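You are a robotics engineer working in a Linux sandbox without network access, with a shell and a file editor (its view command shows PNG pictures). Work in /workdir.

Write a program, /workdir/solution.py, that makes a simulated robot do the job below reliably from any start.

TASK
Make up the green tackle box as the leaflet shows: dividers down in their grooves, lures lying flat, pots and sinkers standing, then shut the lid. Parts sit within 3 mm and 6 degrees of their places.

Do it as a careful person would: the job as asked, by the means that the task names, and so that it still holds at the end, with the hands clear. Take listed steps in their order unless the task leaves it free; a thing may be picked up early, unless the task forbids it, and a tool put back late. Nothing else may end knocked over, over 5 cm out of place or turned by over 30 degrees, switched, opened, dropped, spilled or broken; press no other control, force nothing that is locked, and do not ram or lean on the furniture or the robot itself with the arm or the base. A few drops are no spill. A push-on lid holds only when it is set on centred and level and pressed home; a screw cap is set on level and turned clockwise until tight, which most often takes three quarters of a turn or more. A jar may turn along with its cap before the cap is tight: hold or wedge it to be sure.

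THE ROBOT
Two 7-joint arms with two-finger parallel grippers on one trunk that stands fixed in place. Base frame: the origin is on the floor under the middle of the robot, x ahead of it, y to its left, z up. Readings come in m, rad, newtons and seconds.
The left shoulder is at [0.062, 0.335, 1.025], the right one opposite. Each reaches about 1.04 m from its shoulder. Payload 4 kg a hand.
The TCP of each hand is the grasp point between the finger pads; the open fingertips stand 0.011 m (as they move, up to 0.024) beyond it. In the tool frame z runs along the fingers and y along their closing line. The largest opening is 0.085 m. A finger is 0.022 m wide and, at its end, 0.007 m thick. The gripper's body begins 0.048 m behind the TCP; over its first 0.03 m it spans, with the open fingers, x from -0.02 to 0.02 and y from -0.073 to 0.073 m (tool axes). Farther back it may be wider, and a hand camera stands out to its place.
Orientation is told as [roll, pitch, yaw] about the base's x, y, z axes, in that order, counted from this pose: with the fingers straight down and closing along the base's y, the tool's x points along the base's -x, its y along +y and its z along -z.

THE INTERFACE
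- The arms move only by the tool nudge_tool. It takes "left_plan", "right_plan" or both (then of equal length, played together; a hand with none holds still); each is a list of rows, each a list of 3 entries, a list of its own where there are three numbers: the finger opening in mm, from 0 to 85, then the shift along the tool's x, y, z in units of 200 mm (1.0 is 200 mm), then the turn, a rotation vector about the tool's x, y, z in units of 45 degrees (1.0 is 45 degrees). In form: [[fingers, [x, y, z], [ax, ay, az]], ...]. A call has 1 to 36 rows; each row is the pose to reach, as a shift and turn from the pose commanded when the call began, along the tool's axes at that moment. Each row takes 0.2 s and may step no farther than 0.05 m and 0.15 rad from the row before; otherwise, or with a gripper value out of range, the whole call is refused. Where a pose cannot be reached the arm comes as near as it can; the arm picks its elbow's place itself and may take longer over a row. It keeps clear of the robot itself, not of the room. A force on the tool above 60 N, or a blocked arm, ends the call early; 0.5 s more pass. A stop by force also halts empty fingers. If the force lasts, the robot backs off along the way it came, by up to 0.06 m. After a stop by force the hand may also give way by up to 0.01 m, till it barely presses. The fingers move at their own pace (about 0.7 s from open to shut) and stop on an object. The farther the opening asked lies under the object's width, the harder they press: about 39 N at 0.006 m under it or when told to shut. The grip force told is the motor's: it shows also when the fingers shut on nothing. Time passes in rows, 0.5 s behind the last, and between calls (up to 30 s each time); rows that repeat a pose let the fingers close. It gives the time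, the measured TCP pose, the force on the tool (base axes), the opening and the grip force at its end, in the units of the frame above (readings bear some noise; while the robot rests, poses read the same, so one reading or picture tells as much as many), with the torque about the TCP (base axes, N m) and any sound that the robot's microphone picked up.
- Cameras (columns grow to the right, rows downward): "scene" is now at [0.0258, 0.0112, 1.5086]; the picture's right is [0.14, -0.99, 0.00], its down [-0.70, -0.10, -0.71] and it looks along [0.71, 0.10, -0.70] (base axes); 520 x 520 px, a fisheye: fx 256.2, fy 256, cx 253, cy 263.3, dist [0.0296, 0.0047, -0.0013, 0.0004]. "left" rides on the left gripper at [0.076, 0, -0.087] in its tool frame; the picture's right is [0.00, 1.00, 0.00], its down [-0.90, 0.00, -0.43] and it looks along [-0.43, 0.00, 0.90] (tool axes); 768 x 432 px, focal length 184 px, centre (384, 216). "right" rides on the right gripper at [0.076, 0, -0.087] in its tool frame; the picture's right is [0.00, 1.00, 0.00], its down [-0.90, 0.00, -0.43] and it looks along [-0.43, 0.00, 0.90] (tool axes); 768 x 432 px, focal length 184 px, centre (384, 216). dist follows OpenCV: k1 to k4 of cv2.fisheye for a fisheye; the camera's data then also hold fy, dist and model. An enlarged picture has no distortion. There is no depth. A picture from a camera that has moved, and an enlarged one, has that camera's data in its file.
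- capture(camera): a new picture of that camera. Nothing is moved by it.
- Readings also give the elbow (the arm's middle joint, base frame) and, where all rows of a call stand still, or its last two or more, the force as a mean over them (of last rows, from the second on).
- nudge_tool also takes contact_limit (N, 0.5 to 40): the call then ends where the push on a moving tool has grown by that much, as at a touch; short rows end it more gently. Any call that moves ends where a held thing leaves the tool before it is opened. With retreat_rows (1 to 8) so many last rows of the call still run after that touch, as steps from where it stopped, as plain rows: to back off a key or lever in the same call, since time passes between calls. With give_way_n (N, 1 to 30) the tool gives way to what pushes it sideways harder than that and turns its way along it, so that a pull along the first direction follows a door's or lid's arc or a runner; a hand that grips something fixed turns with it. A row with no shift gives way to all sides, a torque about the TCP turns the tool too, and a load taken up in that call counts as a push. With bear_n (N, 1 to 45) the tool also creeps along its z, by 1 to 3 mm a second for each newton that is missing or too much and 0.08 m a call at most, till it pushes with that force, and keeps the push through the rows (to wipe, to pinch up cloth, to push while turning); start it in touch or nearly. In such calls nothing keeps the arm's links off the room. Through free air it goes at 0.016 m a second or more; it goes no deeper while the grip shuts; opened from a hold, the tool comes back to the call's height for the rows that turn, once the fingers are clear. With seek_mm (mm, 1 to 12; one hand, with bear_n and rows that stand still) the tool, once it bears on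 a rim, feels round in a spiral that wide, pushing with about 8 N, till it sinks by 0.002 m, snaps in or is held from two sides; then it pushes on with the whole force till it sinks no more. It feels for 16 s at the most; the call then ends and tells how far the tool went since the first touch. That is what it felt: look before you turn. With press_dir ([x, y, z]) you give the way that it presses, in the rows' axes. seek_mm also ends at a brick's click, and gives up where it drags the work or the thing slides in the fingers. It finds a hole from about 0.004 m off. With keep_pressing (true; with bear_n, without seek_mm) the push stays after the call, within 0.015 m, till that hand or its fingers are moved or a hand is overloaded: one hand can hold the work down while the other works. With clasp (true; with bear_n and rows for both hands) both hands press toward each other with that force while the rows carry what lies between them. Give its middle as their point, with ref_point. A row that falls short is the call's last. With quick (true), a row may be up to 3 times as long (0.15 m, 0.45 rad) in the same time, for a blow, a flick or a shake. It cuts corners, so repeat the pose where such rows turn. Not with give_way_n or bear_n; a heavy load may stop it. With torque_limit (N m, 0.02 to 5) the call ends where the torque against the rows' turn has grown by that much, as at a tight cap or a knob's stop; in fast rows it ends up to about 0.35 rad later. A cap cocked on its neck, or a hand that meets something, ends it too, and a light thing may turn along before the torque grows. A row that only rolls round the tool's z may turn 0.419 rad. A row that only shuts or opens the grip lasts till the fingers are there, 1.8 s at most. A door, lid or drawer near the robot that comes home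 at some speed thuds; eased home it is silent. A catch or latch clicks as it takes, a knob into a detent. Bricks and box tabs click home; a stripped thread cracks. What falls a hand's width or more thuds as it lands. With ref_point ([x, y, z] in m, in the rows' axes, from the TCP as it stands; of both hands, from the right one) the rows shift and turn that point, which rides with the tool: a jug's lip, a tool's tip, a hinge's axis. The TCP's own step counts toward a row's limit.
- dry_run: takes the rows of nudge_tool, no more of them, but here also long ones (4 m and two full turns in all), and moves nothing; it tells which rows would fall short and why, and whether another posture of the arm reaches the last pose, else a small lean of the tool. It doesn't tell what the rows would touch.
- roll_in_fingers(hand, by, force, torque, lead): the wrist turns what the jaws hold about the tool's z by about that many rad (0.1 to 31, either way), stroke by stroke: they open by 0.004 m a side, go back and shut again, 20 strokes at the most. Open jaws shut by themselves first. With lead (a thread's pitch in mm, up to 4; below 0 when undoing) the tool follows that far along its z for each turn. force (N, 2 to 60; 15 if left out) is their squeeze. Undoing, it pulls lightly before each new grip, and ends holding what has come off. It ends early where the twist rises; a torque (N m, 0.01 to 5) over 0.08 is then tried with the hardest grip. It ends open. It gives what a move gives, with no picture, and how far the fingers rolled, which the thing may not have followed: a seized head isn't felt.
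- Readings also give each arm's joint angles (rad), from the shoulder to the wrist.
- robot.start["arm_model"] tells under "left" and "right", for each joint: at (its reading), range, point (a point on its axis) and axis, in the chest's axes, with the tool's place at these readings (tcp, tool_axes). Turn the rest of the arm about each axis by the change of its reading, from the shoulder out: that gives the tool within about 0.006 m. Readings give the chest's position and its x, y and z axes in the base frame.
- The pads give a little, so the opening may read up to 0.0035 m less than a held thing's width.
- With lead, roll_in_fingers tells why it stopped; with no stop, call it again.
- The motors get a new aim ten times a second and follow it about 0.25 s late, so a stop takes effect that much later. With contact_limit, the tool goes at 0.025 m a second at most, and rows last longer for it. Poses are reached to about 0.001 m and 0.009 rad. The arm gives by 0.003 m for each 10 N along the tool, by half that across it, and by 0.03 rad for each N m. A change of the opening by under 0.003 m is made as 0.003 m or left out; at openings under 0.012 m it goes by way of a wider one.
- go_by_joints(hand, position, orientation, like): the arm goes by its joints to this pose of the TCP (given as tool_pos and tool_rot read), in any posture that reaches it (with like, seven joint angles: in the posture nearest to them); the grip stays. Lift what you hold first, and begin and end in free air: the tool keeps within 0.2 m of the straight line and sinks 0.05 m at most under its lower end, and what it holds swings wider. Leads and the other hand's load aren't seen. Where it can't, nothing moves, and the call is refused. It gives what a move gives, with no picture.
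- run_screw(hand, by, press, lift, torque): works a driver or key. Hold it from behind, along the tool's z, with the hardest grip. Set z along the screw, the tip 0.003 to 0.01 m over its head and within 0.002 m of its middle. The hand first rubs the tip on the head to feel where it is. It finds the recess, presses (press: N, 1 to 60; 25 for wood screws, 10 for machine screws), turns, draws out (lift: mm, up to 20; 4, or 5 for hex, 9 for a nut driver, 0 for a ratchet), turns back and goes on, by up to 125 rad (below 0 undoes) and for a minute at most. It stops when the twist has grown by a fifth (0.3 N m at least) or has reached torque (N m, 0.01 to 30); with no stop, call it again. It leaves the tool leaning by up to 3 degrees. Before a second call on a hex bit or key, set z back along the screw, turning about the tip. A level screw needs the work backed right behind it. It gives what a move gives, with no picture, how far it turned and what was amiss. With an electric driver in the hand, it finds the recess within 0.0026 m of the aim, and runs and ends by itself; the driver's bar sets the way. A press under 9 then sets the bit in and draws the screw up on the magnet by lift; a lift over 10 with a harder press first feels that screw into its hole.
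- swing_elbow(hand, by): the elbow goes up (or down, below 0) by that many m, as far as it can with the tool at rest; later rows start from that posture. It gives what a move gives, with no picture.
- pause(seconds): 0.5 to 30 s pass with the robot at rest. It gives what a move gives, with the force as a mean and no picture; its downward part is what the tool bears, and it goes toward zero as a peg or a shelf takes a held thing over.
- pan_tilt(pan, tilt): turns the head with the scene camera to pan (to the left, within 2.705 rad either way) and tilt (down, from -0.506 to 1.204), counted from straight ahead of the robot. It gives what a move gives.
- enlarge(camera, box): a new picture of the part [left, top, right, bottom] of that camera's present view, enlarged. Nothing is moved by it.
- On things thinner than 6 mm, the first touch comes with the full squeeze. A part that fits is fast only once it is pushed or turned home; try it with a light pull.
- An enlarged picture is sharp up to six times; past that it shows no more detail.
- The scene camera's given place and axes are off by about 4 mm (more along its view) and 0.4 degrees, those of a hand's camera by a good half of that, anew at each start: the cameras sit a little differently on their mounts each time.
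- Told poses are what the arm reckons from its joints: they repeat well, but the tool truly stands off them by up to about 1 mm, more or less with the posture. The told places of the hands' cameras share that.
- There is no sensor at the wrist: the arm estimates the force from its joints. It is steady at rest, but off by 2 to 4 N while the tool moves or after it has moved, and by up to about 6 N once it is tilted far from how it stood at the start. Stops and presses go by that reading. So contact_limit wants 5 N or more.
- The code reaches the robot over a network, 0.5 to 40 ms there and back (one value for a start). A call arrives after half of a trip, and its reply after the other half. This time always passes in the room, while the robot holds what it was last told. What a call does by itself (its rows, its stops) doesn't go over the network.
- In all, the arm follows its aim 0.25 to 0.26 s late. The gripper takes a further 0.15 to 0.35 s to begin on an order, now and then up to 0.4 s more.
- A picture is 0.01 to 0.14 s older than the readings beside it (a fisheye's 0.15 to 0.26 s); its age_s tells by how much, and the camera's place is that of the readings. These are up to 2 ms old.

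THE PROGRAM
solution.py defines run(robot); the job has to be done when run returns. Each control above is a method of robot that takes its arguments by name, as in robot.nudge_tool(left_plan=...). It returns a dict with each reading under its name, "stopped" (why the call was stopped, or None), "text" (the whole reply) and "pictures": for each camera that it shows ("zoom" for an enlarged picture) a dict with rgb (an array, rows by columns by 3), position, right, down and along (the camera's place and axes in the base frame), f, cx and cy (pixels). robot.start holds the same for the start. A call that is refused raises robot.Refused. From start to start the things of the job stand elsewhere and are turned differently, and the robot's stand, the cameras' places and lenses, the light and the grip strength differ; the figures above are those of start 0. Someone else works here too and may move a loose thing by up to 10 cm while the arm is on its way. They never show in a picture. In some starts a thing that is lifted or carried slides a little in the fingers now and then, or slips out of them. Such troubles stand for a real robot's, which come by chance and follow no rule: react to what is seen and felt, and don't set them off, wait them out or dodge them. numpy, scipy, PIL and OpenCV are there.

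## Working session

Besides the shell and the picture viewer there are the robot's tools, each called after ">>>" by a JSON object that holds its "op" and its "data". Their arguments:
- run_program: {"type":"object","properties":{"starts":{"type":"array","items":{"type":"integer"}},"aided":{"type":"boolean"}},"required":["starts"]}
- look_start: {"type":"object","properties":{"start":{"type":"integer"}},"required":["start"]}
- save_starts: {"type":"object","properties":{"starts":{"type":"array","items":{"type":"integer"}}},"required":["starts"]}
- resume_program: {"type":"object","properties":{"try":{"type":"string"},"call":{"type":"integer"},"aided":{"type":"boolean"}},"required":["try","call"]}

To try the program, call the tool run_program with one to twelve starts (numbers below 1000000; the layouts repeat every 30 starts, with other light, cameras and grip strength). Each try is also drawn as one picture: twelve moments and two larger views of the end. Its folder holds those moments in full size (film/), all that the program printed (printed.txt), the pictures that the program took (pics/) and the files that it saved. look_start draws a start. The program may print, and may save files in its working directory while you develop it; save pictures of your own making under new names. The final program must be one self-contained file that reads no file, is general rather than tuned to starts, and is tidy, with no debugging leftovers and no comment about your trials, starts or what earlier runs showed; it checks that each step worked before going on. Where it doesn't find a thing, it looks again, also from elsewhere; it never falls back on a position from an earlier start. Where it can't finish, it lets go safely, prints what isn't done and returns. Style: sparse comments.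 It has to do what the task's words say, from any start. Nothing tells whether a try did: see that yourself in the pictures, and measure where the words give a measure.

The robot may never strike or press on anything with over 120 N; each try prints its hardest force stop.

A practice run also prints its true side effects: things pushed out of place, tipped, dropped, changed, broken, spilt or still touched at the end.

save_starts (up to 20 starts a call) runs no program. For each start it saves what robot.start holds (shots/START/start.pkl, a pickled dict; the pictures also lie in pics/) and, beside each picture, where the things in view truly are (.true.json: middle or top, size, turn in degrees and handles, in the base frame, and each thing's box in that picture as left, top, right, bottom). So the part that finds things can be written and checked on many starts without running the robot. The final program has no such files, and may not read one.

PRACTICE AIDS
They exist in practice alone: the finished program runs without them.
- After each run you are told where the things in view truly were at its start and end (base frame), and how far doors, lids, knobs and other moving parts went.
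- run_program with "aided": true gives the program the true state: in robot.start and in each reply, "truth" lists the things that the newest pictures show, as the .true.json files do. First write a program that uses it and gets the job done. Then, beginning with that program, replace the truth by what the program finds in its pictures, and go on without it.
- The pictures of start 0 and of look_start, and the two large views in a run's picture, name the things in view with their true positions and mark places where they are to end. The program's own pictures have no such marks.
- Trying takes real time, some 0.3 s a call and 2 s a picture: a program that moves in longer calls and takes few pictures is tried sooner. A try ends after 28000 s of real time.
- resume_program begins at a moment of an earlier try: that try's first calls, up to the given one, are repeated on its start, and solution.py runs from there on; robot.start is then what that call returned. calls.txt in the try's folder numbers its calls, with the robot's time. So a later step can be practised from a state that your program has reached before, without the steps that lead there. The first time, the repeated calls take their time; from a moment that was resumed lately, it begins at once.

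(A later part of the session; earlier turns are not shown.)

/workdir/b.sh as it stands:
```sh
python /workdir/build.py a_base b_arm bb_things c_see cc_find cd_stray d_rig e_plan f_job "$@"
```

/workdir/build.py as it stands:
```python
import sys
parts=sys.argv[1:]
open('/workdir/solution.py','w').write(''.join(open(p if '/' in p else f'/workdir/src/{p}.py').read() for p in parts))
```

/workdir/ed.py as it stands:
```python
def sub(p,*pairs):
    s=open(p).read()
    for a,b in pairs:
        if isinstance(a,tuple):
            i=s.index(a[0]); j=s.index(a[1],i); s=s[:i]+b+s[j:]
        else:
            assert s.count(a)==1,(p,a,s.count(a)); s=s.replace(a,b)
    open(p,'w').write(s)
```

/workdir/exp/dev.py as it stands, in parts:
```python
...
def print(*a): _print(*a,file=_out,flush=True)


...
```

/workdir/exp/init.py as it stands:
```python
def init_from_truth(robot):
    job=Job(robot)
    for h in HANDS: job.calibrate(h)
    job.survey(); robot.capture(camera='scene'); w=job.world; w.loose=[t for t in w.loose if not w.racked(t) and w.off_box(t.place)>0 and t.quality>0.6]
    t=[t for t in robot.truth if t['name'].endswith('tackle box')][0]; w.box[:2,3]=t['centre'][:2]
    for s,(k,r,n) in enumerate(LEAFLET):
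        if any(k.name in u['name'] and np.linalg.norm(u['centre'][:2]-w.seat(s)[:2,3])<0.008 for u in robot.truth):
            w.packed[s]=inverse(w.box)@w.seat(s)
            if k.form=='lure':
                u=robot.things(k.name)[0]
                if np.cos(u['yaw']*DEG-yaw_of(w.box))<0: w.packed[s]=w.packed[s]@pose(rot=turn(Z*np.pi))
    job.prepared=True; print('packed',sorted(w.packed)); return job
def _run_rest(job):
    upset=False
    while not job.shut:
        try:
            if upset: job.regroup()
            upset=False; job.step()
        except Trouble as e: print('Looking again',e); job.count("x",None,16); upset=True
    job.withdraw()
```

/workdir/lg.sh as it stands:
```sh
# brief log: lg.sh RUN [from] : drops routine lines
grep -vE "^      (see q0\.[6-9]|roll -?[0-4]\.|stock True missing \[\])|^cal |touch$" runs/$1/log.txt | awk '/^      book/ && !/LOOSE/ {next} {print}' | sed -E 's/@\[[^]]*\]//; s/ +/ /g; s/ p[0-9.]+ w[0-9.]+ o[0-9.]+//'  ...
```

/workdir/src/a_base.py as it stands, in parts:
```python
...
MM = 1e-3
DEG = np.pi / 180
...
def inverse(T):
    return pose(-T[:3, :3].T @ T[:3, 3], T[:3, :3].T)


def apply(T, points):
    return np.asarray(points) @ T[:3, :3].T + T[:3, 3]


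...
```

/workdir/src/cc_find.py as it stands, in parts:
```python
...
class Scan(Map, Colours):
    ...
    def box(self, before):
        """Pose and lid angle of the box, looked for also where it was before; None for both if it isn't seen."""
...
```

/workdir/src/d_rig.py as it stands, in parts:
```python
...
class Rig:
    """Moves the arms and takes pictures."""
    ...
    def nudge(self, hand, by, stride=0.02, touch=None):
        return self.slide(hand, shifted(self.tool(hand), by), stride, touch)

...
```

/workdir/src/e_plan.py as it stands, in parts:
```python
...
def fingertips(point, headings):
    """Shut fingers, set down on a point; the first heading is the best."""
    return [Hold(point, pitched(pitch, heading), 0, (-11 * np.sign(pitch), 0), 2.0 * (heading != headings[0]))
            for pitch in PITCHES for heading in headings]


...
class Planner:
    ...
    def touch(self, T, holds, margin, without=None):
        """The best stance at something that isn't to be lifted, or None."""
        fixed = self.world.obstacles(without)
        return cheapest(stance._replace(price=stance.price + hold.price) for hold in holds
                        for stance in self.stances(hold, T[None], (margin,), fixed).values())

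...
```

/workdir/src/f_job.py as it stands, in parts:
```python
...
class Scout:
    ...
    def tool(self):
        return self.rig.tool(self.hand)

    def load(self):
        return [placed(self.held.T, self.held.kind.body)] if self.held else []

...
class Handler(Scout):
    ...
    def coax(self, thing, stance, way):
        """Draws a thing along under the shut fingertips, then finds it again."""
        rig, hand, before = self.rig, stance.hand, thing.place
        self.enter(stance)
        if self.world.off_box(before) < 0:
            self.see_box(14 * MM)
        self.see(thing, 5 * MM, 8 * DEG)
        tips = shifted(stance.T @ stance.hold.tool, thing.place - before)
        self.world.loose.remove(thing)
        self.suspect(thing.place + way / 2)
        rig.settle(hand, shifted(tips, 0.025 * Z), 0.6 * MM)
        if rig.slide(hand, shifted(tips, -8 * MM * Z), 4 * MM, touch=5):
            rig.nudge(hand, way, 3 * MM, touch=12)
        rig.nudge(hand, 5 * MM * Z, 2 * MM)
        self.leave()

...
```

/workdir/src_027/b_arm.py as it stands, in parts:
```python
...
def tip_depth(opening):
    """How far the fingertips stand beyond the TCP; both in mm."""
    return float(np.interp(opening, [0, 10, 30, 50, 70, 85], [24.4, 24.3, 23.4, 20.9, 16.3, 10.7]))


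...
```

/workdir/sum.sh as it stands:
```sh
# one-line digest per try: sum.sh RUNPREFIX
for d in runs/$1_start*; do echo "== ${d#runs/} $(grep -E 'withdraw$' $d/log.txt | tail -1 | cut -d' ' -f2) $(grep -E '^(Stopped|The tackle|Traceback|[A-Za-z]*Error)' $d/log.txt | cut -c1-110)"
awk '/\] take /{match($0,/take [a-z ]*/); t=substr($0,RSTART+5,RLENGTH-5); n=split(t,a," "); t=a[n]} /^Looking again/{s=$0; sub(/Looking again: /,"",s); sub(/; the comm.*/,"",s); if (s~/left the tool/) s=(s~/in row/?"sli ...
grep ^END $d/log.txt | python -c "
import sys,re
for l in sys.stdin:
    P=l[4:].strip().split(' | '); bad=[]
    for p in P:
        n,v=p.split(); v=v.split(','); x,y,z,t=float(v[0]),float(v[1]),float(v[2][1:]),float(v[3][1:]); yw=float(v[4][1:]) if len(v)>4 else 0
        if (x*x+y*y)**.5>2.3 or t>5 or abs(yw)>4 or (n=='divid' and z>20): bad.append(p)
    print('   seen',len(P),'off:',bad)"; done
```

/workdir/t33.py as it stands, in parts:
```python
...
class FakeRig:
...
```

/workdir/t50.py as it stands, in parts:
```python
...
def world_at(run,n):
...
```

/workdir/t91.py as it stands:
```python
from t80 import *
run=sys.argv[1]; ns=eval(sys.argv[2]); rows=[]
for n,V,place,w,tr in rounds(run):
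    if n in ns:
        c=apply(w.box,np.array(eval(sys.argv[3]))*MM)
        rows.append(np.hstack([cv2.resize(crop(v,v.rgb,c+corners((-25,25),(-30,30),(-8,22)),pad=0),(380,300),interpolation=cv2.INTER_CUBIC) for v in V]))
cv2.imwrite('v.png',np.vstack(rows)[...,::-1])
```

```bash
cd /workdir; sh sum.sh 051; W=130 sh lg.sh 051_start156 | sed -n '/DROP/,$p' | grep -v "^ *pinch" | head -120
```

```text
== 051_start156 2056s] Stopped: too many tries to find everything. Not done: divider, sinker, sinker, sinker, shutting the lid.
practice drop; practice drop; 

   seen 15 off: ['divid 2,-138,z15,t1', 'sinke -76,241,z13,t0', 'sinke -4,118,z13,t0', 'sinke 3,14,z11,t101']
== 051_start158 2285s] Stopped: the lid's catch is out of reach. Not done: shutting the lid.
the green minnow isn't where it was; practice drop; something is in the divider's way; practice drop; practice drop; 

   seen 15 off: []
== 051_start159 1570s] Stopped: the lid's catch is out of reach. Not done: shutting the lid.
slip divider; practice drop; practice drop; practice drop; 

   seen 15 off: []
== 051_start161 3033s] Stopped: dev time limit. Not done: divider, divider, orange crank, white popper, green minnow, red bead pot, s
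the blue swivel pot isn't where it was; the box has moved; slip popper; the box has moved; something is in the fingers' way; SWINGSLIP minnow; 

   seen 15 off: ['divid -134,172,z15,t0', 'divid 125,-145,z15,t0', 'minno -8,14,z12,t76,y-14', 'poppe -93,212,z8,t25,y-80', 'crank 7,9,z12,t178,y-16', 'bead -2,-9,z17,t0', 'sinke 22,263,z13,t0', 'sinke -98,49,z13,t0', 'sinke -116,331,z13,t0']
DROP 12 [3. 4. 6.]
Looking again: practice drop
[481 603s] survey
[488 608s] inspect
 locate sinker [83. 34. 37.] t55 q0.66 err [-1. -0. 1.] t63 4.7s
 locate sinker [83. 34. 36.] t60 q0.59 err [-2. -0. 0.] t63 3.5s
 book 12 [ 8.5 4.6 26. ] -0.0 q0.59 LOOSE
[506 653s] clear sinker box[83. 34. 36.] tilt60
[506 653s] take sinker box[83. 34. 36.] tilt60 right lean31
 see q0.55 [-2.1 -0.2] t63
 see q0.52 [-0.2 0.1] t63
[516 677s] put right lean30
[528 696s] inspect
[537 716s] take sinker left lean45
[552 742s] put left lean45
[566 755s] take sinker right lean45
[581 785s] put right lean45
DROP 13 [-1. -9. 14.]
Looking again: practice drop
[598 803s] survey
[605 807s] inspect
 locate sinker [110. 41. 14.] t104 q0.67 err [1. 3. 3.] t101 5.0s
 locate sinker -
 locate sinker [110. 41. 14.] t104 q0.67 err [1. 3. 3.] t101 4.9s
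 locate sinker -
 locate sinker [110. 41. 14.] t104 q0.67 err [1. 3. 3.] t101 5.0s
 locate sinker [111. 44. 16.] t46 q0.42 err [1. 1. 4.] t101 3.8s
 book 13 [ 3.2 22.1 4.1] 0.0 q0.42 LOOSE
[641 901s] clear sinker box[111. 44. 16.] tilt46
[641 901s] take divider box[96. 29. 19.] left lean45
[653 946s] put left lean45
[667 962s] inspect
 locate sinker [111. 42. 11.] t101 q0.66 err [ 1. 3. -0.] t101 4.5s
[676 987s] inspect
 locate sinker [111. 41. 11.] t101 q0.64 err [ 1. 3. -0.] t101 4.5s
 locate sinker [111. 42. 11.] t101 q0.55 err [ 0. 2. -0.] t101 2.4s
 book 13 [-0.3 2.3 9.4] -0.0 q0.55 LOOSE
[692 1030s] clear sinker box[111. 42. 11.] tilt101
[692 1030s] coax sinker box[111. 42. 11.] tilt101 left lean0 [0.004 0.008 0. ]
[707 1070s] inspect
 locate sinker [111. 42. 11.] t101 q0.67 err [ 0. 3. -0.] t101 7.0s
 locate sinker [111. 43. 11.] t101 q0.54 err [ 0. 2. -0.] t101 2.0s
 book 13 [-0.2 2.6 9.4] -0.0 q0.54 LOOSE
[725 1116s] clear sinker box[111. 43. 11.] tilt101
[725 1116s] coax sinker box[111. 43. 11.] tilt101 left lean0 [0.004 0.008 0. ]
[735 1151s] inspect
 locate sinker [110. 46. 11.] t101 q0.59 err [ 2. -2. -0.] t101 5.4s
 locate sinker [111. 42. 13.] t102 q0.61 err [1. 3. 1.] t101 2.0s
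 book 13 [-0.6 1.9 11. ] -0.0 q0.61 LOOSE
[753 1196s] clear sinker box[111. 42. 13.] tilt102
[753 1196s] coax sinker box[111. 42. 13.] tilt102 left lean0 [ 0.004 0.008 -0. ]
[763 1231s] inspect
 locate sinker [104. 39. 14.] t126 q0.45 err [7. 6. 3.] t101 5.0s
 locate sinker [111. 42. 11.] t101 q0.55 err [0. 2. 0.] t101 2.5s
 book 13 [-0.5 1.8 9.4] -0.0 q0.55 LOOSE
[781 1276s] clear sinker box[111. 42. 11.] tilt101
[781 1276s] coax sinker box[111. 42. 11.] tilt101 left lean0 [0.004 0.007 0. ]
[792 1314s] inspect
 locate sinker [110. 42. 11.] t101 q0.58 err [ 1. 3. -0.] t101 4.8s
 locate sinker [111. 42. 13.] t102 q0.62 err [1. 3. 2.] t101 2.0s
 book 13 [-0.3 1.6 11.6] 0.0 q0.62 LOOSE
[810 1358s] clear sinker box[111. 42. 13.] tilt102
[810 1358s] take sinker box[83. 29. 15.] right lean0
 see q0.43 [-0.1 0.8] t0
[824 1397s] put right p-0.3 w16 o25 lean0
 see q0.54 [-0.2 0. ] t0
[839 1415s] inspect
 locate sinker [111. 42. 11.] t101 q0.67 err [ 0. 3. -0.] t101 4.8s
 locate sinker -
 locate sinker [111. 42. 11.] t101 q0.67 err [ 0. 3. -0.] t101 4.5s
 locate sinker [111. 42. 11.] t101 q0.57 err [ 0. 2. -0.] t101 2.0s
 book 13 [-0.1 2.3 9.4] -0.0 q0.57 LOOSE
[867 1489s] clear sinker box[111. 42. 11.] tilt101
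[867 1489s] coax sinker box[111. 42. 11.] tilt101 left lean0 [0.02 0.013 0. ]
[877 1526s] inspect
 locate sinker [-40. 52. 11.] t101 q0.44 err [151. 10. 0.] t101 4.9s
 locate sinker -
 locate sinker [-40. 52. 11.] t101 q0.44 err [151. 10. 0.] t101 5.0s
 locate sinker -
 locate sinker [-40. 52. 11.] t101 q0.44 err [151. 10. 0.] t101 5.3s
[904 1598s] search [ 0.325 -0.059 0.75 ]
 locate sinker [111. 42. 13.] t101 q0.65 err [1. 3. 2.] t101 5.5s
[912 1622s] inspect
 locate sinker [110. 46. 11.] t101 q0.57 err [ 2. -2. -0.] t101 5.2s
 locate sinker -
 locate sinker [110. 46. 11.] t101 q0.57 err [ 2. -2. -0.] t101 6.1s
 locate sinker [112. 42. 11.] t101 q0.54 err [-0. 2. -0.] t101 2.1s
 book 13 [-0.2 2.1 9.4] -0.0 q0.54 LOOSE
[938 1693s] clear sinker box[112. 42. 11.] tilt101
[938 1693s] coax sinker box[112. 42. 11.] tilt101 left lean0 [0.02 0.013 0. ]
[948 1729s] inspect
 locate sinker [108. 39. 11.] t101 q0.46 err [ 3. 5. -0.] t101 4.6s
 locate sinker -
 locate sinker [108. 39. 11.] t101 q0.46 err [ 3. 5. -0.] t101 3.5s
[966 1773s] search [ 0.326 -0.059 0.75 ]
 locate sinker [108. 36. 15.] t0 q0.58 err [2. 9. 3.] t101 0.4s
 locate sinker -
 locate sinker [108. 36. 15.] t0 q0.58 err [2. 9. 3.] t101 0.3s
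[983 1812s] inspect
 locate sinker [110. 39. 11.] t100 q0.47 err [ 1. 5. -0.] t101 5.0s
 locate sinker [112. 42. 11.] t101 q0.54 err [-0. 2. -0.] t101 2.1s
 book 13 [-0.5 2.2 9.4] -0.0 q0.54 LOOSE
[1000 1854s] clear sinker box[112. 42. 11.] tilt101
[1000 1854s] coax sinker box[112. 42. 11.] tilt101 left lean0 [0.021 0.013 0. ]
[1010 1887s] inspect
 locate sinker [111. 41. 11.] t101 q0.67 err [ 0. 3. -0.] t101 5.0s
 locate sinker -
 locate sinker [111. 41. 11.] t101 q0.67 err [ 0. 3. -0.] t101 5.3s
 locate sinker [113. 42. 11.] t101 q0.43 err [-1. 2. -0.] t101 2.2s
 book 13 [-2.9 4.4 9.4] -0.0 q0.43 LOOSE
[1037 1956s] clear sinker box[113. 42. 11.] tilt101
[1037 1956s] coax sinker box[113. 42. 11.] tilt101 left lean0 [0.018 0.012 0. ]
 see q0.48 [-2.3 -1.7] t101
[1047 1994s] inspect
 locate sinker [111. 41. 11.] t101 q0.66 err [1. 3. 0.] t101 5.1s
[1056 2015s] search [ 0.322 -0.064 0.75 ]
 locate sinker [108. 36. 15.] t0 q0.58 err [2. 9. 4.] t101 0.5s
 locate sinker -
 locate sinker [108. 36. 15.] t0 q0.58 err [2. 9. 4.] t101 0.3s
Stopped: too many tries to find everything. Not done: divider, sinker, sinker, sinker, shutting the lid.
```

```bash
cd /workdir; sed -n '868,878p;693,708p' runs/051_start156/calls.txt | cut -c1-260; grep -A8 -E "^\[(692|867|938) " runs/051_start156/log.txt | grep -vE "locate|inspect" | cut -c1-150 | head -40
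```

```text
693 1054.5 s go_by_joints
694 1055.6 s nudge_tool
695 1058.8 s go_by_joints
696 1058.8 s enlarge
697 1058.9 s enlarge
698 1061.2 s nudge_tool
699 1061.9 s nudge_tool
700 1062.6 s nudge_tool
701 1063.3 s nudge_tool
702 1064.0 s nudge_tool
703 1065.5 s nudge_tool
704 1066.6 s nudge_tool
705 1067.7 s nudge_tool
706 1069.0 s nudge_tool
707 1069.9 s nudge_tool
708 1073.5 s go_by_joints
868 1512.4 s go_by_joints
869 1515.4 s go_by_joints
870 1515.4 s enlarge
871 1515.5 s enlarge
872 1517.8 s nudge_tool
873 1520.1 s nudge_tool
874 1522.4 s nudge_tool
875 1523.5 s nudge_tool
876 1524.8 s nudge_tool
877 1525.7 s nudge_tool
878 1529.2 s go_by_joints
[692 1030s] clear sinker@[ 0.315 -0.066  0.751] box[111.  42.  11.] tilt101
[692 1030s] coax sinker@[ 0.315 -0.066  0.751] box[111.  42.  11.] tilt101 left p2.2 w0 o0 lean0 [0.004 0.008 0.   ]
      see q0.63 [0.6 2.8] t101
   [703 1066s] stopped in row 5 (left hand): touch
      book 0 [-0.2  0.2  0.9] 0.0 q0.86 
      book 1 [-0.2 -0.1  0.7] 0.1 q0.87 
      book 3 [0.8 0.2 0.6] 0.2 q0.88 
--
[867 1489s] clear sinker@[ 0.315 -0.066  0.751] box[111.  42.  11.] tilt101
[867 1489s] coax sinker@[ 0.315 -0.066  0.751] box[111.  42.  11.] tilt101 left p2.2 w0 o0 lean0 [0.02  0.013 0.   ]
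      see q0.66 [-0.   2.7] t101
   [873 1520s] stopped in row 9 (left hand): touch
--
[938 1693s] clear sinker@[ 0.315 -0.066  0.751] box[112.  42.  11.] tilt101
[938 1693s] coax sinker@[ 0.315 -0.066  0.751] box[112.  42.  11.] tilt101 left p2.3 w0 o0 lean0 [0.02  0.013 0.   ]
      see q0.64 [0.7 2.8] t101
   [944 1724s] stopped in row 9 (left hand): touch
      book 0 [-0.2  0.   0.6] -0.0 q0.87 
      book 1 [-0.1 -0.1  0.7] 0.1 q0.88 
```

```bash
cd /workdir; W=130 sh lg.sh 051_start158 | sed -n '/DROP/,$p' | grep -vE "^ *pinch|inspect$|survey" | head -100; W=130 sh lg.sh 051_start159 | sed -n '/DROP/,$p' | grep -vE "^ *pinch|inspect$|survey" | head -70
```

```text
DROP 12 [ 5. -1. 19.]
Looking again: practice drop
 locate sinker [82. 42. 16.] t65 q0.56 err [ 1. -4. -2.] t63 7.6s
 locate sinker [82. 43. 16.] t68 q0.64 err [ 1. -2. -2.] t63 2.8s
 book 12 [0.9 4.1 7.9] 0.0 q0.64 LOOSE
[727 962s] clear sinker box[82. 43. 16.] tilt68
[727 962s] take divider box[72. 29. 19.] right lean45
[741 1004s] put right lean45
 locate sinker [82. 44. 16.] t63 q0.57 err [ 1. -1. -1.] t63 2.2s
 locate sinker [81. 43. 16.] t60 q0.61 err [ 0. -2. -1.] t63 3.9s
 book 12 [-0. 4.4 6.7] -0.0 q0.61 LOOSE
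[776 1080s] clear sinker box[81. 43. 16.] tilt60
[776 1080s] coax sinker box[81. 43. 16.] tilt60 left lean0 [-0.005 -0.01 0. ]
 see q0.49 [ 1.6 -1.5] t63
 locate sinker [82. 44. 17.] t59 q0.57 err [ 0. -2. -1.] t63 4.3s
 locate sinker [82. 43. 16.] t65 q0.60 err [ 1. -2. -2.] t63 7.2s
 book 12 [0.2 3.8 7.2] -0.0 q0.60 LOOSE
[806 1179s] clear sinker box[82. 43. 16.] tilt65
[806 1179s] coax sinker box[82. 43. 16.] tilt65 left lean0 [-0.005 -0.009 0. ]
 see q0.48 [ 0.6 -1.7] t63
 locate sinker [82. 44. 15.] t72 q0.62 err [ 1. -1. -2.] t63 4.7s
 locate sinker [81. 43. 16.] t65 q0.59 err [-0. -2. -1.] t63 4.2s
 book 12 [-0.1 4.1 7.6] -0.0 q0.59 LOOSE
[835 1274s] clear sinker box[81. 43. 16.] tilt65
[835 1274s] coax sinker box[81. 43. 16.] tilt65 left lean0 [-0.004 -0.01 0. ]
 see q0.55 [ 1.3 -2.1] t63
 locate sinker [81. 44. 17.] t59 q0.56 err [ 0. -1. -1.] t64 4.4s
 locate sinker [81. 43. 16.] t68 q0.61 err [ 0. -2. -2.] t64 3.8s
 book 12 [0.2 3.6 7.6] 0.0 q0.61 LOOSE
[868 1371s] clear sinker box[81. 43. 16.] tilt68
[868 1371s] coax sinker box[81. 43. 16.] tilt68 left lean0 [-0.005 -0.009 0. ]
 see q0.48 [ 2.5 -1.1] t64
 locate sinker [82. 43. 16.] t63 q0.58 err [ 1. -2. -1.] t64 3.4s
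 locate sinker [82. 43. 16.] t69 q0.57 err [ 1. -2. -1.] t64 5.1s
 book 12 [-0.4 3.4 8.3] 0.0 q0.57 LOOSE
[898 1466s] clear sinker box[82. 43. 16.] tilt69
[898 1466s] take divider box[96. 29. 19.] right lean12
[909 1516s] put right p-0.4 w2.5 o11.5 lean12
 locate sinker [81. 42. 15.] t52 q0.54 err [ 1. -3. -3.] t64 3.4s
 locate sinker [81. 43. 16.] t64 q0.64 err [ 1. -2. -2.] t64 3.9s
 book 12 [0.1 4.1 6.9] -0.0 q0.64 LOOSE
[940 1583s] clear sinker box[81. 43. 16.] tilt64
[940 1583s] take sinker box[81. 43. 16.] tilt64 left lean18
[953 1620s] put left lean26
 see q0.43 [2.6 1.1] t101
[976 1661s] take divider right lean45
[987 1679s] put right lean45
Looking again: something is in the divider's way
 stock True missing ['divider'] lid 125 sin0.43 sin0.88 sin0.88
[1017 1702s] set_down
[1017 1702s] put right lean45
[1038 1744s] take divider right lean45
[1050 1762s] put right lean45
[1068 1780s] take divider right p-0.4 w2.5 o19.5 lean12
[1080 1796s] put right lean12
[1098 1813s] take sinker left lean45
[1114 1839s] put left lean45
[1134 1865s] take sinker right lean45
[1146 1895s] put right lean45
DROP 13 [ 1. -1. 17.]
Looking again: practice drop
 locate sinker [111. 31. 15.] t0 q0.80 err [-0. 1. -2.] t0 0.5s
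 book 13 [2.1 1.6 0. ] 0.0 q0.80 LOOSE
[1178 1941s] clear sinker box[111. 31. 15.]
[1178 1941s] take sinker tilt101 right lean56
 see q0.59 [2.8 0.1] t101
[1189 1964s] put right lean45
 see q0.58 [-1.6 -1.1] t0
[1206 1989s] take sinker right lean45
[1221 2011s] put right lean45
DROP 14 [2. 4. 4.]
Looking again: practice drop
 locate sinker [-108. -26. 15.] t0 q0.83 err [-1. -0. -2.] t0 0.6s
 book 14 [0.4 3.4 0. ] 0.0 q0.83 LOOSE
[1250 2058s] clear sinker box[-108. -26. 15.]
 book 14 [0.4 3.4 0. ] 0.0 q0.83 LOOSE
[1250 2058s] take divider box[-96. -29. 19.] right lean45
[1261 2104s] put right lean45
 locate sinker [-108. -26. 15.] t0 q0.81 err [-0. -0. -3.] t0 0.5s
 book 14 [0.8 3.4 0. ] 0.0 q0.81 LOOSE
[1284 2144s] clear sinker box[-108. -26. 15.]
[1284 2144s] shove sinker box[-108. -26. 15.] right lean0
[1305 2167s] take divider right lean45
[1316 2182s] put right lean45
[1334 2201s] check
[1343 2225s] flatten orange crank box[-13. -30. 12.]
 roll -5.4
[1352 2239s] flatten white popper box[ 72. -29. 12.]
[1361 2253s] flatten green minnow box[-72. 30. 12.]
[1369 2266s] lower_lid left 
[1381 2285s] latch
Stopped: the lid's catch is out of reach. Not done: shutting the lid.
[1381 2285s] withdraw
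END divid 0,-1,z19,t0 | divid 1,1,z19,t0 | divid -0,0,z19,t0 | divid 1,1,z19,t0 | divid -0,0,z19,t0 | divid -0,1,z19,t0 | minno 1,
DROP 12 [-5. -2. 21.]
Looking again: practice drop
 locate sinker [85. 28. 35.] t58 q0.67 err [-0. 3. -1.] t55 5.8s
 locate sinker [83. 29. 34.] t91 q0.53 err [ 1. 5. -2.] t55 3.4s
 book 7 [ 0.9 -4.2 0. ] -0.5 q0.78 LOOSE
 book 12 [ 9.7 0.3 30. ] -0.0 q0.53 LOOSE
[554 691s] clear sinker box[83. 29. 34.] tilt91
[554 691s] take sinker box[83. 29. 34.] tilt91 left lean61
 see q0.56 [0.3 6.2] t55
 locate white popper [ 73. -34. 12.] t0 q0.76 err [0. 0. 0.] t25 2.5s
 locate sinker [84. 28. 36.] t67 q0.69 err [-1. 4. -0.] t55 5.8s
 locate white popper [ 74. -33. 12.] t0 q0.67 err [ 1. -1. 0.] t25 3.0s
 like0.76 like0.64 like0.54 like0.63 like0.69 like0.56 like0.48 like0.55 locate sinker [84. 28. 36.] t67 q0.69 err [-1. 4. -0.] t5
 locate sinker [86. 29. 36.] t61 q0.57 err [ 0. 2. -0.] t55 2.0s
 book 7 [ 2.3 -3.8 0. ] -0.4 q0.67 LOOSE
 book 12 [-7.6 -0.5 26.8] 0.0 q0.57 LOOSE
[586 792s] clear sinker box[86. 29. 36.] tilt61
[586 792s] take sinker box[86. 29. 36.] tilt61 right lean46
 locate white popper [ 73. -34. 12.] t0 q0.78 err [1. 0. 0.] t25 3.2s
 locate sinker [ 71. -33. 11.] t101 q0.43 err [-62. 18. -25.] t55 9.4s
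 locate white popper [ 75. -33. 12.] t0 q0.60 err [ 1. -2. 0.] t25 3.1s
 like0.68 like0.46 like0.45 like0.61 like0.62 like0.41 like0.39 like0.52 locate sinker [85. 28. 35.] t66 q0.73 err [-1. 3. -1.] t5
 locate sinker [87. 29. 35.] t57 q0.59 err [ 1. 2. -1.] t55 3.7s
 book 7 [ 3.5 -3.4 0. ] 0.7 q0.60 LOOSE
 book 12 [-6.6 -0.1 24.8] 0.0 q0.59 LOOSE
[619 886s] clear sinker box[87. 29. 35.] tilt57
[619 886s] take sinker box[87. 29. 35.] tilt57 right lean27
 locate white popper [ 73. -34. 12.] t0 q0.77 err [-0. -0. 0.] t25 2.5s
 locate sinker [ 69. -34. 11.] t101 q0.46 err [-62. 19. -25.] t55 9.3s
 locate white popper [ 74. -33. 12.] t0 q0.66 err [ 1. -1. 0.] t25 4.2s
 like0.71 like0.61 like0.52 like0.65 like0.65 like0.54 like0.47 like0.57 locate sinker [84. 28. 36.] t55 q0.65 err [-1. 4. 0.] t55
 locate sinker [86. 29. 35.] t53 q0.60 err [ 0. 2. -1.] t55 2.8s
 book 7 [ 2. -3.8 0. ] 0.2 q0.66 LOOSE
 book 12 [-6.3 -0.8 24.6] 0.0 q0.60 LOOSE
[651 976s] clear sinker box[86. 29. 35.] tilt53
[651 976s] take sinker box[86. 29. 35.] tilt53 right lean23
 see q0.59 [0.4 1.9] t55
 see q0.56 [0.4 0.5] t55
[663 994s] put right lean30
 locate white popper [ 73. -34. 12.] t0 q0.77 err [0. 0. 0.] t25 3.1s
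 locate white popper [ 74. -33. 12.] t0 q0.67 err [ 1. -1. 0.] t25 3.4s
 like0.66 like0.53 like0.56 like0.73 like0.58 like0.48 like0.51 like0.67 book 0 [-0.1 0. 0.8] 0.1 q0.92 
 book 7 [ 2. -3.8 0. ] 0.1 q0.67 LOOSE
[698 1067s] clear white popper box[ 74. -33. 12.]
[698 1067s] flatten white popper box[ 74. -33. 12.]
 see q0.56 [ 1.1 -2. ] t25
 roll -28.0
[717 1096s] take sinker right lean45
[730 1116s] put right lean45
[748 1140s] take sinker right lean45
[760 1158s] put right lean45
DROP 13 [-1. 2. 0.]
Looking again: practice drop
 locate sinker [107. 32. 15.] t0 q0.90 err [ 0. 1. -2.] t0 1.1s
 book 13 [-1.4 2.1 0. ] 0.0 q0.90 LOOSE
[791 1206s] clear sinker box[107. 32. 15.]
[791 1206s] take sinker right lean45
[803 1228s] put right lean45
DROP 14 [-3. -6. 11.]
Looking again: practice drop
 locate sinker [-110. -34. 15.] t0 q0.87 err [ 1. -1. -2.] t0 0.4s
 book 14 [-1.7 -4.8 0. ] 0.0 q0.87 LOOSE
[834 1276s] clear sinker box[-110. -34. 15.]
 book 14 [-1.7 -4.8 0. ] 0.0 q0.87 LOOSE
[834 1276s] take divider box[-96. -29. 19.] left lean45
[846 1315s] put left lean45
 locate sinker [-111. -34. 15.] t0 q0.81 err [ 1. 0. -2.] t0 0.5s
 book 14 [-1.9 -4.7 0. ] 0.0 q0.81 LOOSE
[869 1359s] clear sinker box[-111. -34. 15.]
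 book 14 [-1.9 -4.7 0. ] 0.0 q0.81 LOOSE
```

```bash
cd /workdir; cat > exp/x.py <<'E'

def main(robot):
    job=init_from_truth(robot); w=job.world
    global TMAX; TMAX=robot.last['t']+500
    _n=Rig.nudge; _s=Rig.slide
    def slide(self,hand,T,stride=0.02,touch=None):
        r=_s(self,hand,T,stride,touch)
        f=sys._getframe(1); names=[f.f_code.co_name,f.f_back.f_code.co_name]
        if 'coax' in names: print('      tip',np.round(apply(inverse(w.box)@self.tool(hand),Z*tip_depth(0)*MM)/MM,1),'F',np.round(np.array(self.now[hand+'_force'])@w.box[:3,:3],1),'x axis',np.round((inverse(w.box)@self.tool(hand))[:3,0],1),r)
        return r
    Rig.slide=slide
    job.box_in_doubt=True
    _run_rest(job)
E
sh b.sh exp/dev.py exp/init.py exp/x.py; sed -n 1,89p src/b_arm.py | head -50
```

```text
# ---------------------------------------------------------------- the arms

PARKED = np.array([0.0, 0.0, 0.0, 1.45, 0.0, 1.6, 0.0])


def tip_depth(opening):
    """How far the fingertips stand beyond the TCP; both in mm."""
    return float(np.interp(opening, [0, 10, 30, 50, 70, 85], [24.4, 24.3, 23.4, 20.9, 16.3, 10.7]))


def gripper(opening):
    w, tip = opening / 2, tip_depth(opening)
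    out, back = (np.interp(opening, [0, 10, 30, 50, 85], at) for at in ([56, 58, 60.5, 63, 63], [64, 67, 72, 77, 88]))
    parts = []
    for s in (-1, 1):
        outer, inner = rods(np.array([[0, s * (w + 24.5), tip - 50], [0, s * (w + 7), tip - 44]]) * MM,
                            np.array([[0, s * out, -back], [0, s * 13.2, -78]]) * MM, 6.2 * MM)
        outer[3], inner[3] = 7.5 * MM, 13.5 * MM
        parts += [block((-11, 11), (s * w, s * (w + 6.5)), (tip - 37.5, tip)),
                  block((-7.5, 7.5), (s * w, s * (w + 13)), (tip - 48, tip - 6)),
                  block((-7.5, 7.5), (s * w, s * (w + 21)), (tip - 50, tip - 34)), outer, inner]
    return np.array(parts + [
        block((-8, 8), (-out, out), (-90, -back), 6.5),
        block((-38, 38), (-42, 42), (-240, -85), 2),
        block((-20, 20), (-42, 42), (-85, -68), 2),
        block((-54, -30), (-30, 30), (-121, -78), 3),
        block((63, 97), (-16, 16), (-116, -79), 3),
        block((0, 75), (-46, 46), (-176, -123), 3)])


class Chain:
    """Kinematics of one arm, for many postures at once."""

    def __init__(self, start, hand):
        model = start["arm_model"][hand]
        axes, chest = np.array(start["chest axes"]), np.array(start["chest position"])
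        self.zero, self.limits = np.array(model["at"]), np.array(model["range"])
        self.points = np.array(model["point"]) @ axes + chest
        self.axes = unit(np.array(model["axis"]) @ axes)
        self.tool = pose(np.array(model["tcp"]) @ axes + chest, (np.array(model["tool_axes"]) @ axes).T)
        self.skews = [np.cross(np.eye(3), axis) for axis in self.axes]

    def forward(self, q):
        """Tool poses, joint points and joint axes."""
        q = np.atleast_2d(q) - self.zero
        R, t = np.tile(np.eye(3), (len(q), 1, 1)), np.zeros((len(q), 3))
        points, axes = [], []
        for K, point, axis, angle in zip(self.skews, self.points, self.axes, q.T[..., None, None]):
```

>>> {"op": "resume_program", "data": {"try": "051_start156", "call": 867, "aided": true}}

```text
start 156: the program ran to its end; ended at 2025 s after 205 calls; force stops 0; side effects: none; picture: runs/052_start156/film.png
truly, at the start (base frame, m): green tackle box middle [0.444, -0.05, 0.757], turned -173.0 degrees; box divider middle [0.32, 0.363, 0.761], turned -91.0 degrees; box divider middle [0.319, 0.329, 0.761], turned -91.0 degrees; box divider middle [0.319, 0.295, 0.761], turned -91.0 degrees; box divider middle [0.318, 0.261, 0.761], turned -91.0 degrees; box divider middle [0.317, 0.227, 0.761], turned -91.0 degrees; box divider middle [0.317, 0.193, 0.761], turned -91.0 degrees; green minnow lure middle [0.412, 0.143, 0.748], turned -132.0 degrees; white popper lure middle [0.491, 0.332, 0.748], turned 38.0 degrees; orange crank lure middle [0.48, 0.145, 0.748], turned -94.0 degrees; yellow shot pot middle [0.624, -0.162, 0.753], turned 148.0 degrees; blue swivel pot middle [0.258, -0.006, 0.753], turned 141.0 degrees; red bead pot middle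 [0.369, -0.249, 0.753], turned -30.0 degrees; bell sinker middle [0.557, -0.346, 0.753], turned -21.0 degrees; bell sinker middle [0.335, -0.17, 0.753], turned -174.0 degrees; bell sinker middle [0.491, -0.15, 0.753], turned 30.0 degrees
truly, at the end (base frame, m): green tackle box middle [0.421, -0.011, 0.757], turned -173.0 degrees; box divider middle [0.512, 0.03, 0.759], turned -173.0 degrees; box divider middle [0.393, 0.016, 0.759], turned -173.0 degrees; box divider middle [0.465, 0.025, 0.759], turned -173.0 degrees; box divider middle [0.446, 0.161, 0.755], turned 30.0 degrees; box divider middle [0.353, -0.048, 0.759], turned 7.0 degrees; box divider middle [0.448, -0.037, 0.759], turned 7.0 degrees; green minnow lure middle [0.495, -0.032, 0.752], turned -173.0 degrees; white popper lure middle [0.346, 0.01, 0.752], turned 6.0 degrees; orange crank lure middle [0.429, 0.02, 0.752], turned -173.0 degrees; yellow shot pot middle [0.423, -0.039, 0.757], turned 79.0 degrees; blue swivel pot middle [0.377, -0.046, 0.757], turned 103.0 degrees; red bead pot middle [0.489, 0.028, 0.757], turned 44.0 degrees; bell sinker middle [0.335, -0.17, 0.753], turned -174.0 degrees; bell sinker middle [0.315, -0.067, 0.751], turned -150.0 degrees; tackle box lid middle [0.433, -0.11, 0.825], turned to 125.0 degrees (shut 0.0, open 125.0)
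truly, parts that move: tackle box lid turns from 0 (shut) to 125 (open) degrees: 125 at the start, 125 to 125 on the way, 125 at the end
```

```bash
cd /workdir; W=130 sh lg.sh 052_start156 | grep -vE "^ *pinch|inspect$|survey" | head -50; python t91.py 052_start156 "range(20,45)" "(105,38,12)"
```

```text
 stock True missing ['green minnow', 'blue swivel pot'] lid 125 whi0.25 ora0.41 red0.29 yel0.53 sin0.87 sin0.64 sin0.40
packed [0, 1, 3, 4, 5, 6, 7, 8, 9, 10, 11]
 locate divider [ -46. -167. 15.] t0 q0.81 err [-0. -1. -0.] t1 4.6s
 locate sinker [111. 42. 11.] t101 q0.68 err [-0. 2. -0.] t101 4.3s
 locate divider [ -46. -168. 15.] t0 q0.82 err [-0. -0. -0.] t1 1.1s
 locate sinker [111. 42. 11.] t101 q0.68 err [-0. 2. -0.] t101 4.3s
 locate sinker [111. 42. 11.] t101 q0.57 err [ 0. 2. -0.] t101 1.8s
 book 13 [-0.4 2.4 9.4] -0.0 q0.57 LOOSE
[53 1595s] clear sinker box[111. 42. 11.] tilt101
[53 1595s] coax sinker box[111. 42. 11.] tilt101 left lean0 [0.02 0.013 0. ]
 tip [106.8 38. 21. ] F [-0.8 -0.3 2.5] x axis [-1. -0. 0.] True
 tip [85.2 26.8 20.5] F [-0.4 0.1 1.3] x axis [-1. -0. 0.] False
 tip [85.5 26.6 26.1] F [-0.7 -0.2 -0.6] x axis [-1. -0. -0.] False
 locate sinker [111. 42. 13.] t101 q0.69 err [1. 3. 1.] t101 4.7s
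 locate sinker [111. 43. 11.] t101 q0.54 err [0. 2. 0.] t101 1.7s
 book 13 [-0.9 2.7 9.4] -0.0 q0.54 LOOSE
[82 1681s] clear sinker box[111. 43. 11.] tilt101
[82 1681s] coax sinker box[111. 43. 11.] tilt101 left lean0 [0.021 0.013 0. ]
 tip [106.7 37.8 21.2] F [-1.5 1.4 2.8] x axis [-1. -0. 0.] True
 tip [84.6 26.9 20.9] F [ 0.3 -0.3 2. ] x axis [-1. -0. 0.] False
 tip [84.5 26.7 25.7] F [ 0.2 -0.9 1.3] x axis [-1. -0. 0.] False
 locate sinker [112. 36. 12.] t120 q0.49 err [-1. 8. 1.] t101 4.5s
 locate sinker [111. 42. 11.] t101 q0.56 err [ 0. 2. -0.] t101 2.0s
 book 13 [-0.8 2.5 9.4] -0.0 q0.56 LOOSE
[110 1758s] clear sinker box[111. 42. 11.] tilt101
[110 1758s] coax sinker box[111. 42. 11.] tilt101 left lean0 [0.021 0.013 0. ]
 tip [106.4 37.8 20.6] F [-2. 0. 2.1] x axis [-1. -0. 0.] True
 tip [84.1 27.7 21.3] F [-0.9 0. 0.7] x axis [-1. -0. 0.] False
 tip [84. 27.5 26.4] F [-0.3 1.2 0.4] x axis [-1. -0. 0.] False
 locate sinker [111. 42. 11.] t101 q0.67 err [ 0. 2. -0.] t101 5.4s
 locate sinker [111. 42. 11.] t101 q0.55 err [ 0. 2. -0.] t101 1.8s
 book 13 [-1.1 2.4 9.4] -0.0 q0.55 LOOSE
[138 1838s] clear sinker box[111. 42. 11.] tilt101
[138 1838s] coax sinker box[111. 42. 11.] tilt101 left lean0 [0.021 0.012 0. ]
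 tip [107.4 38.2 20.8] F [-2.7 -0.4 4. ] x axis [-1. -0. 0.] True
 tip [85.5 28.1 20.6] F [0.3 0.4 1. ] x axis [-1. 0. -0.] False
 tip [85.4 28.3 25.7] F [-2.8 -0.1 -0.4] x axis [-1. 0. -0.] False
 locate sinker [111. 41. 11.] t101 q0.64 err [ 0. 2. -0.] t101 5.2s
 locate sinker [111. 42. 10.] t120 q0.49 err [ 0. 1. -1.] t101 2.1s
 book 13 [-0.9 3.4 11.4] 0.0 q0.49 LOOSE
[166 1919s] clear sinker box[111. 42. 10.] tilt120
[166 1919s] coax sinker box[111. 42. 10.] tilt120 left lean0 [0.021 0.012 0. ]
 see q0.55 [-1.2 1.2] t101
 tip [107.5 38.6 20.4] F [-2.3 1.1 2.2] x axis [-1. -0. -0.] True
 tip [85.3 29.3 20.6] F [ 1.4 -1.1 0.8] x axis [-1. -0. 0.] False
 tip [84.9 29.4 25.1] F [ 0.7 -0.6 0.3] x axis [-1. -0. -0.] False
 locate sinker [110. 42. 11.] t101 q0.52 err [ 2. 1. -0.] t101 5.3s
 locate sinker -
 locate sinker [110. 42. 11.] t101 q0.52 err [ 2. 1. -0.] t101 4.8s
 locate sinker -Traceback (most recent call last):
  File "/workdir/t91.py", line 6, in <module>
    rows.append(np.hstack([cv2.resize(crop(v,v.rgb,c+corners((-25,25),(-30,30),(-8,22)),pad=0),(380,300),interpolation=cv2.INTER_CUBIC) for v in V]))
                           ~~~~~~~~~~^^^^^^^^^^^^^^^^^^^^^^^^^^^^^^^^^^^^^^^^^^^^^^^^^^^^^^^^^^^^^^^^^^^^^^^^^^^^^^^^^^^^^^^^^^^^^^^^^^
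cv2.error: OpenCV(4.12.0) /io/opencv/modules/imgproc/src/resize.cpp:4208: error: (-215:Assertion failed) !ssize.empty() in function 'resize'
```

View /workdir/v.png

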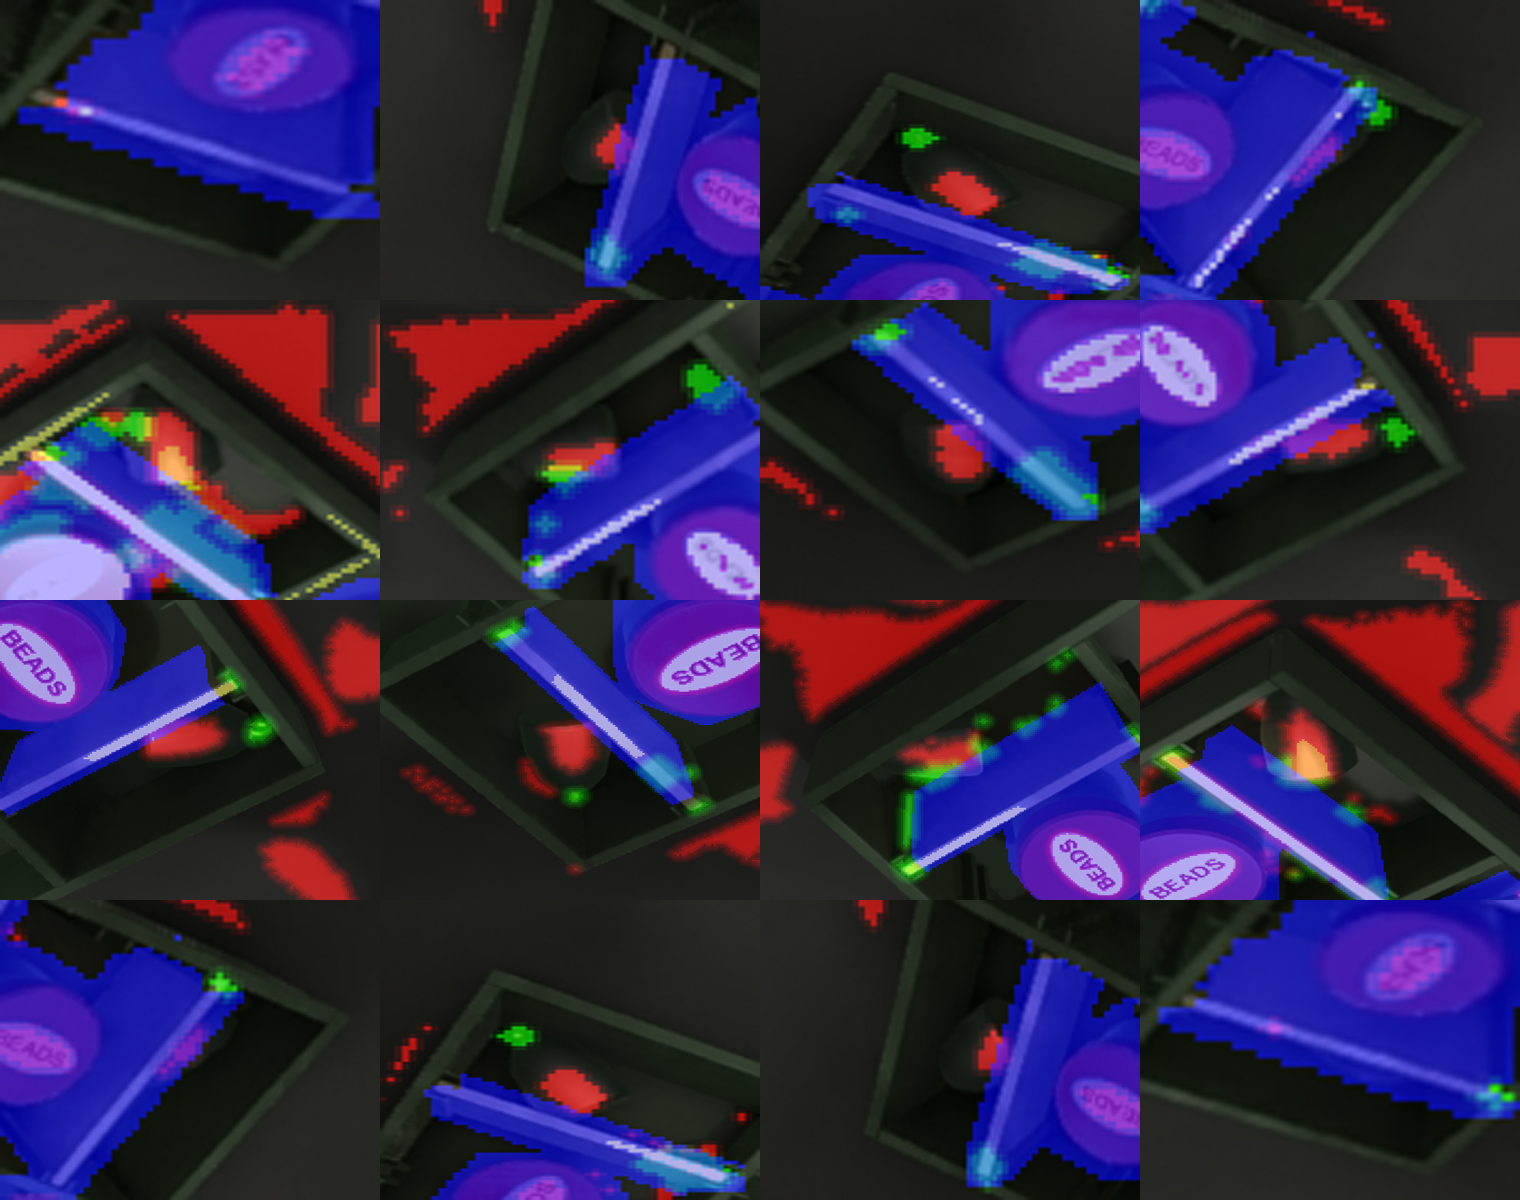

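```bash
cd /workdir; cat > /tmp/e.py <<'E'
import sys; sys.path.insert(0,'/workdir')
from ed import sub
sub('src/f_job.py',
('''            rig.nudge(hand, way, 3 * MM, touch=12)
''','''            rig.nudge(hand, (-1.2 if thing.kind.form == "lure" else -2.2) * MM * Z, MM)
            rig.nudge(hand, way, 3 * MM, touch=12)
'''))
E
python /tmp/e.py; sh b.sh exp/dev.py exp/init.py exp/x.py; cat > t97.py <<'E'
from t50 import *
for run in ('051_start158','051_start159','049_start150'):
    w,_=world_at(run,9999); P=Planner(FakeRig(),w)
    for lid in (0,1,2,3,4,5,6,8):
        w.lid=lid*DEG
        print(run,lid,[bool(P.touch(w.box,fingertips((0,-55,z),range(0,360,90)),0)) for z in (48,52,56,60)])
E
python t97.py; python - <<'E'
import pickle,numpy as np
for r in ('051_start158','051_start159'):
    L=pickle.load(open(f'/workdir/runs/{r}/log.pkl','rb')); print([t for t in [e for e in L if e.get('truth')][-1]['truth'] if 'lid' in t['name']])
E
```

```text
051_start158 0 [True, True, True, True]
051_start158 1 [True, True, True, True]
051_start158 2 [True, True, True, True]
051_start158 3 [False, True, True, True]
051_start158 4 [False, True, True, True]
051_start158 5 [False, False, True, True]
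051_start158 6 [False, False, True, True]
051_start158 8 [False, False, False, True]
051_start159 0 [True, True, True, True]
051_start159 1 [True, True, True, True]
051_start159 2 [True, True, True, True]
051_start159 3 [False, True, True, True]
051_start159 4 [False, True, True, True]
051_start159 5 [False, False, True, True]
051_start159 6 [False, False, True, True]
051_start159 8 [False, False, False, True]
049_start150 0 [True, True, True, True]
049_start150 1 [True, True, True, True]
049_start150 2 [True, True, True, True]
049_start150 3 [False, True, True, True]
049_start150 4 [False, True, True, True]
049_start150 5 [False, False, True, True]
049_start150 6 [False, False, True, True]
049_start150 8 [False, False, False, True]
[]
[]
```

>>> {"op": "resume_program", "data": {"try": "051_start156", "call": 867, "aided": true}}

```text
start 156: the program ran to its end; ended at 2009 s after 203 calls; force stops 0; side effects: none; picture: runs/053_start156/film.png
truly, at the start (base frame, m): green tackle box middle [0.444, -0.05, 0.757], turned -173.0 degrees; box divider middle [0.32, 0.363, 0.761], turned -91.0 degrees; box divider middle [0.319, 0.329, 0.761], turned -91.0 degrees; box divider middle [0.319, 0.295, 0.761], turned -91.0 degrees; box divider middle [0.318, 0.261, 0.761], turned -91.0 degrees; box divider middle [0.317, 0.227, 0.761], turned -91.0 degrees; box divider middle [0.317, 0.193, 0.761], turned -91.0 degrees; green minnow lure middle [0.412, 0.143, 0.748], turned -132.0 degrees; white popper lure middle [0.491, 0.332, 0.748], turned 38.0 degrees; orange crank lure middle [0.48, 0.145, 0.748], turned -94.0 degrees; yellow shot pot middle [0.624, -0.162, 0.753], turned 148.0 degrees; blue swivel pot middle [0.258, -0.006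, 0.753], turned 141.0 degrees; red bead pot middle [0.369, -0.249, 0.753], turned -30.0 degrees; bell sinker middle [0.557, -0.346, 0.753], turned -21.0 degrees; bell sinker middle [0.335, -0.17, 0.753], turned -174.0 degrees; bell sinker middle [0.491, -0.15, 0.753], turned 30.0 degrees
truly, at the end (base frame, m): green tackle box middle [0.421, -0.01, 0.757], turned -173.0 degrees; box divider middle [0.393, 0.016, 0.759], turned -173.0 degrees; box divider middle [0.465, 0.025, 0.759], turned -173.0 degrees; box divider middle [0.446, 0.161, 0.755], turned 30.0 degrees; box divider middle [0.353, -0.048, 0.759], turned 7.0 degrees; box divider middle [0.448, -0.037, 0.759], turned 7.0 degrees; green minnow lure middle [0.495, -0.032, 0.752], turned -173.0 degrees; white popper lure middle [0.346, 0.01, 0.752], turned 6.0 degrees; orange crank lure middle [0.429, 0.02, 0.752], turned -173.0 degrees; yellow shot pot middle [0.423, -0.039, 0.757], turned 79.0 degrees; blue swivel pot middle [0.377, -0.046, 0.757], turned 103.0 degrees; red bead pot middle [0.489, 0.028, 0.757], turned 44.0 degrees; bell sinker middle [0.446, -0.28, 0.753], turned -125.0 degrees; bell sinker middle [0.335, -0.17, 0.753], turned -174.0 degrees; bell sinker middle [0.324, -0.067, 0.752], turned -18.0 degrees; tackle box lid middle [0.433, -0.11, 0.825], turned to 125.0 degrees (shut 0.0, open 125.0)
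truly, parts that move: tackle box lid turns from 0 (shut) to 125 (open) degrees: 125 at the start, 125 to 125 on the way, 125 at the end
```

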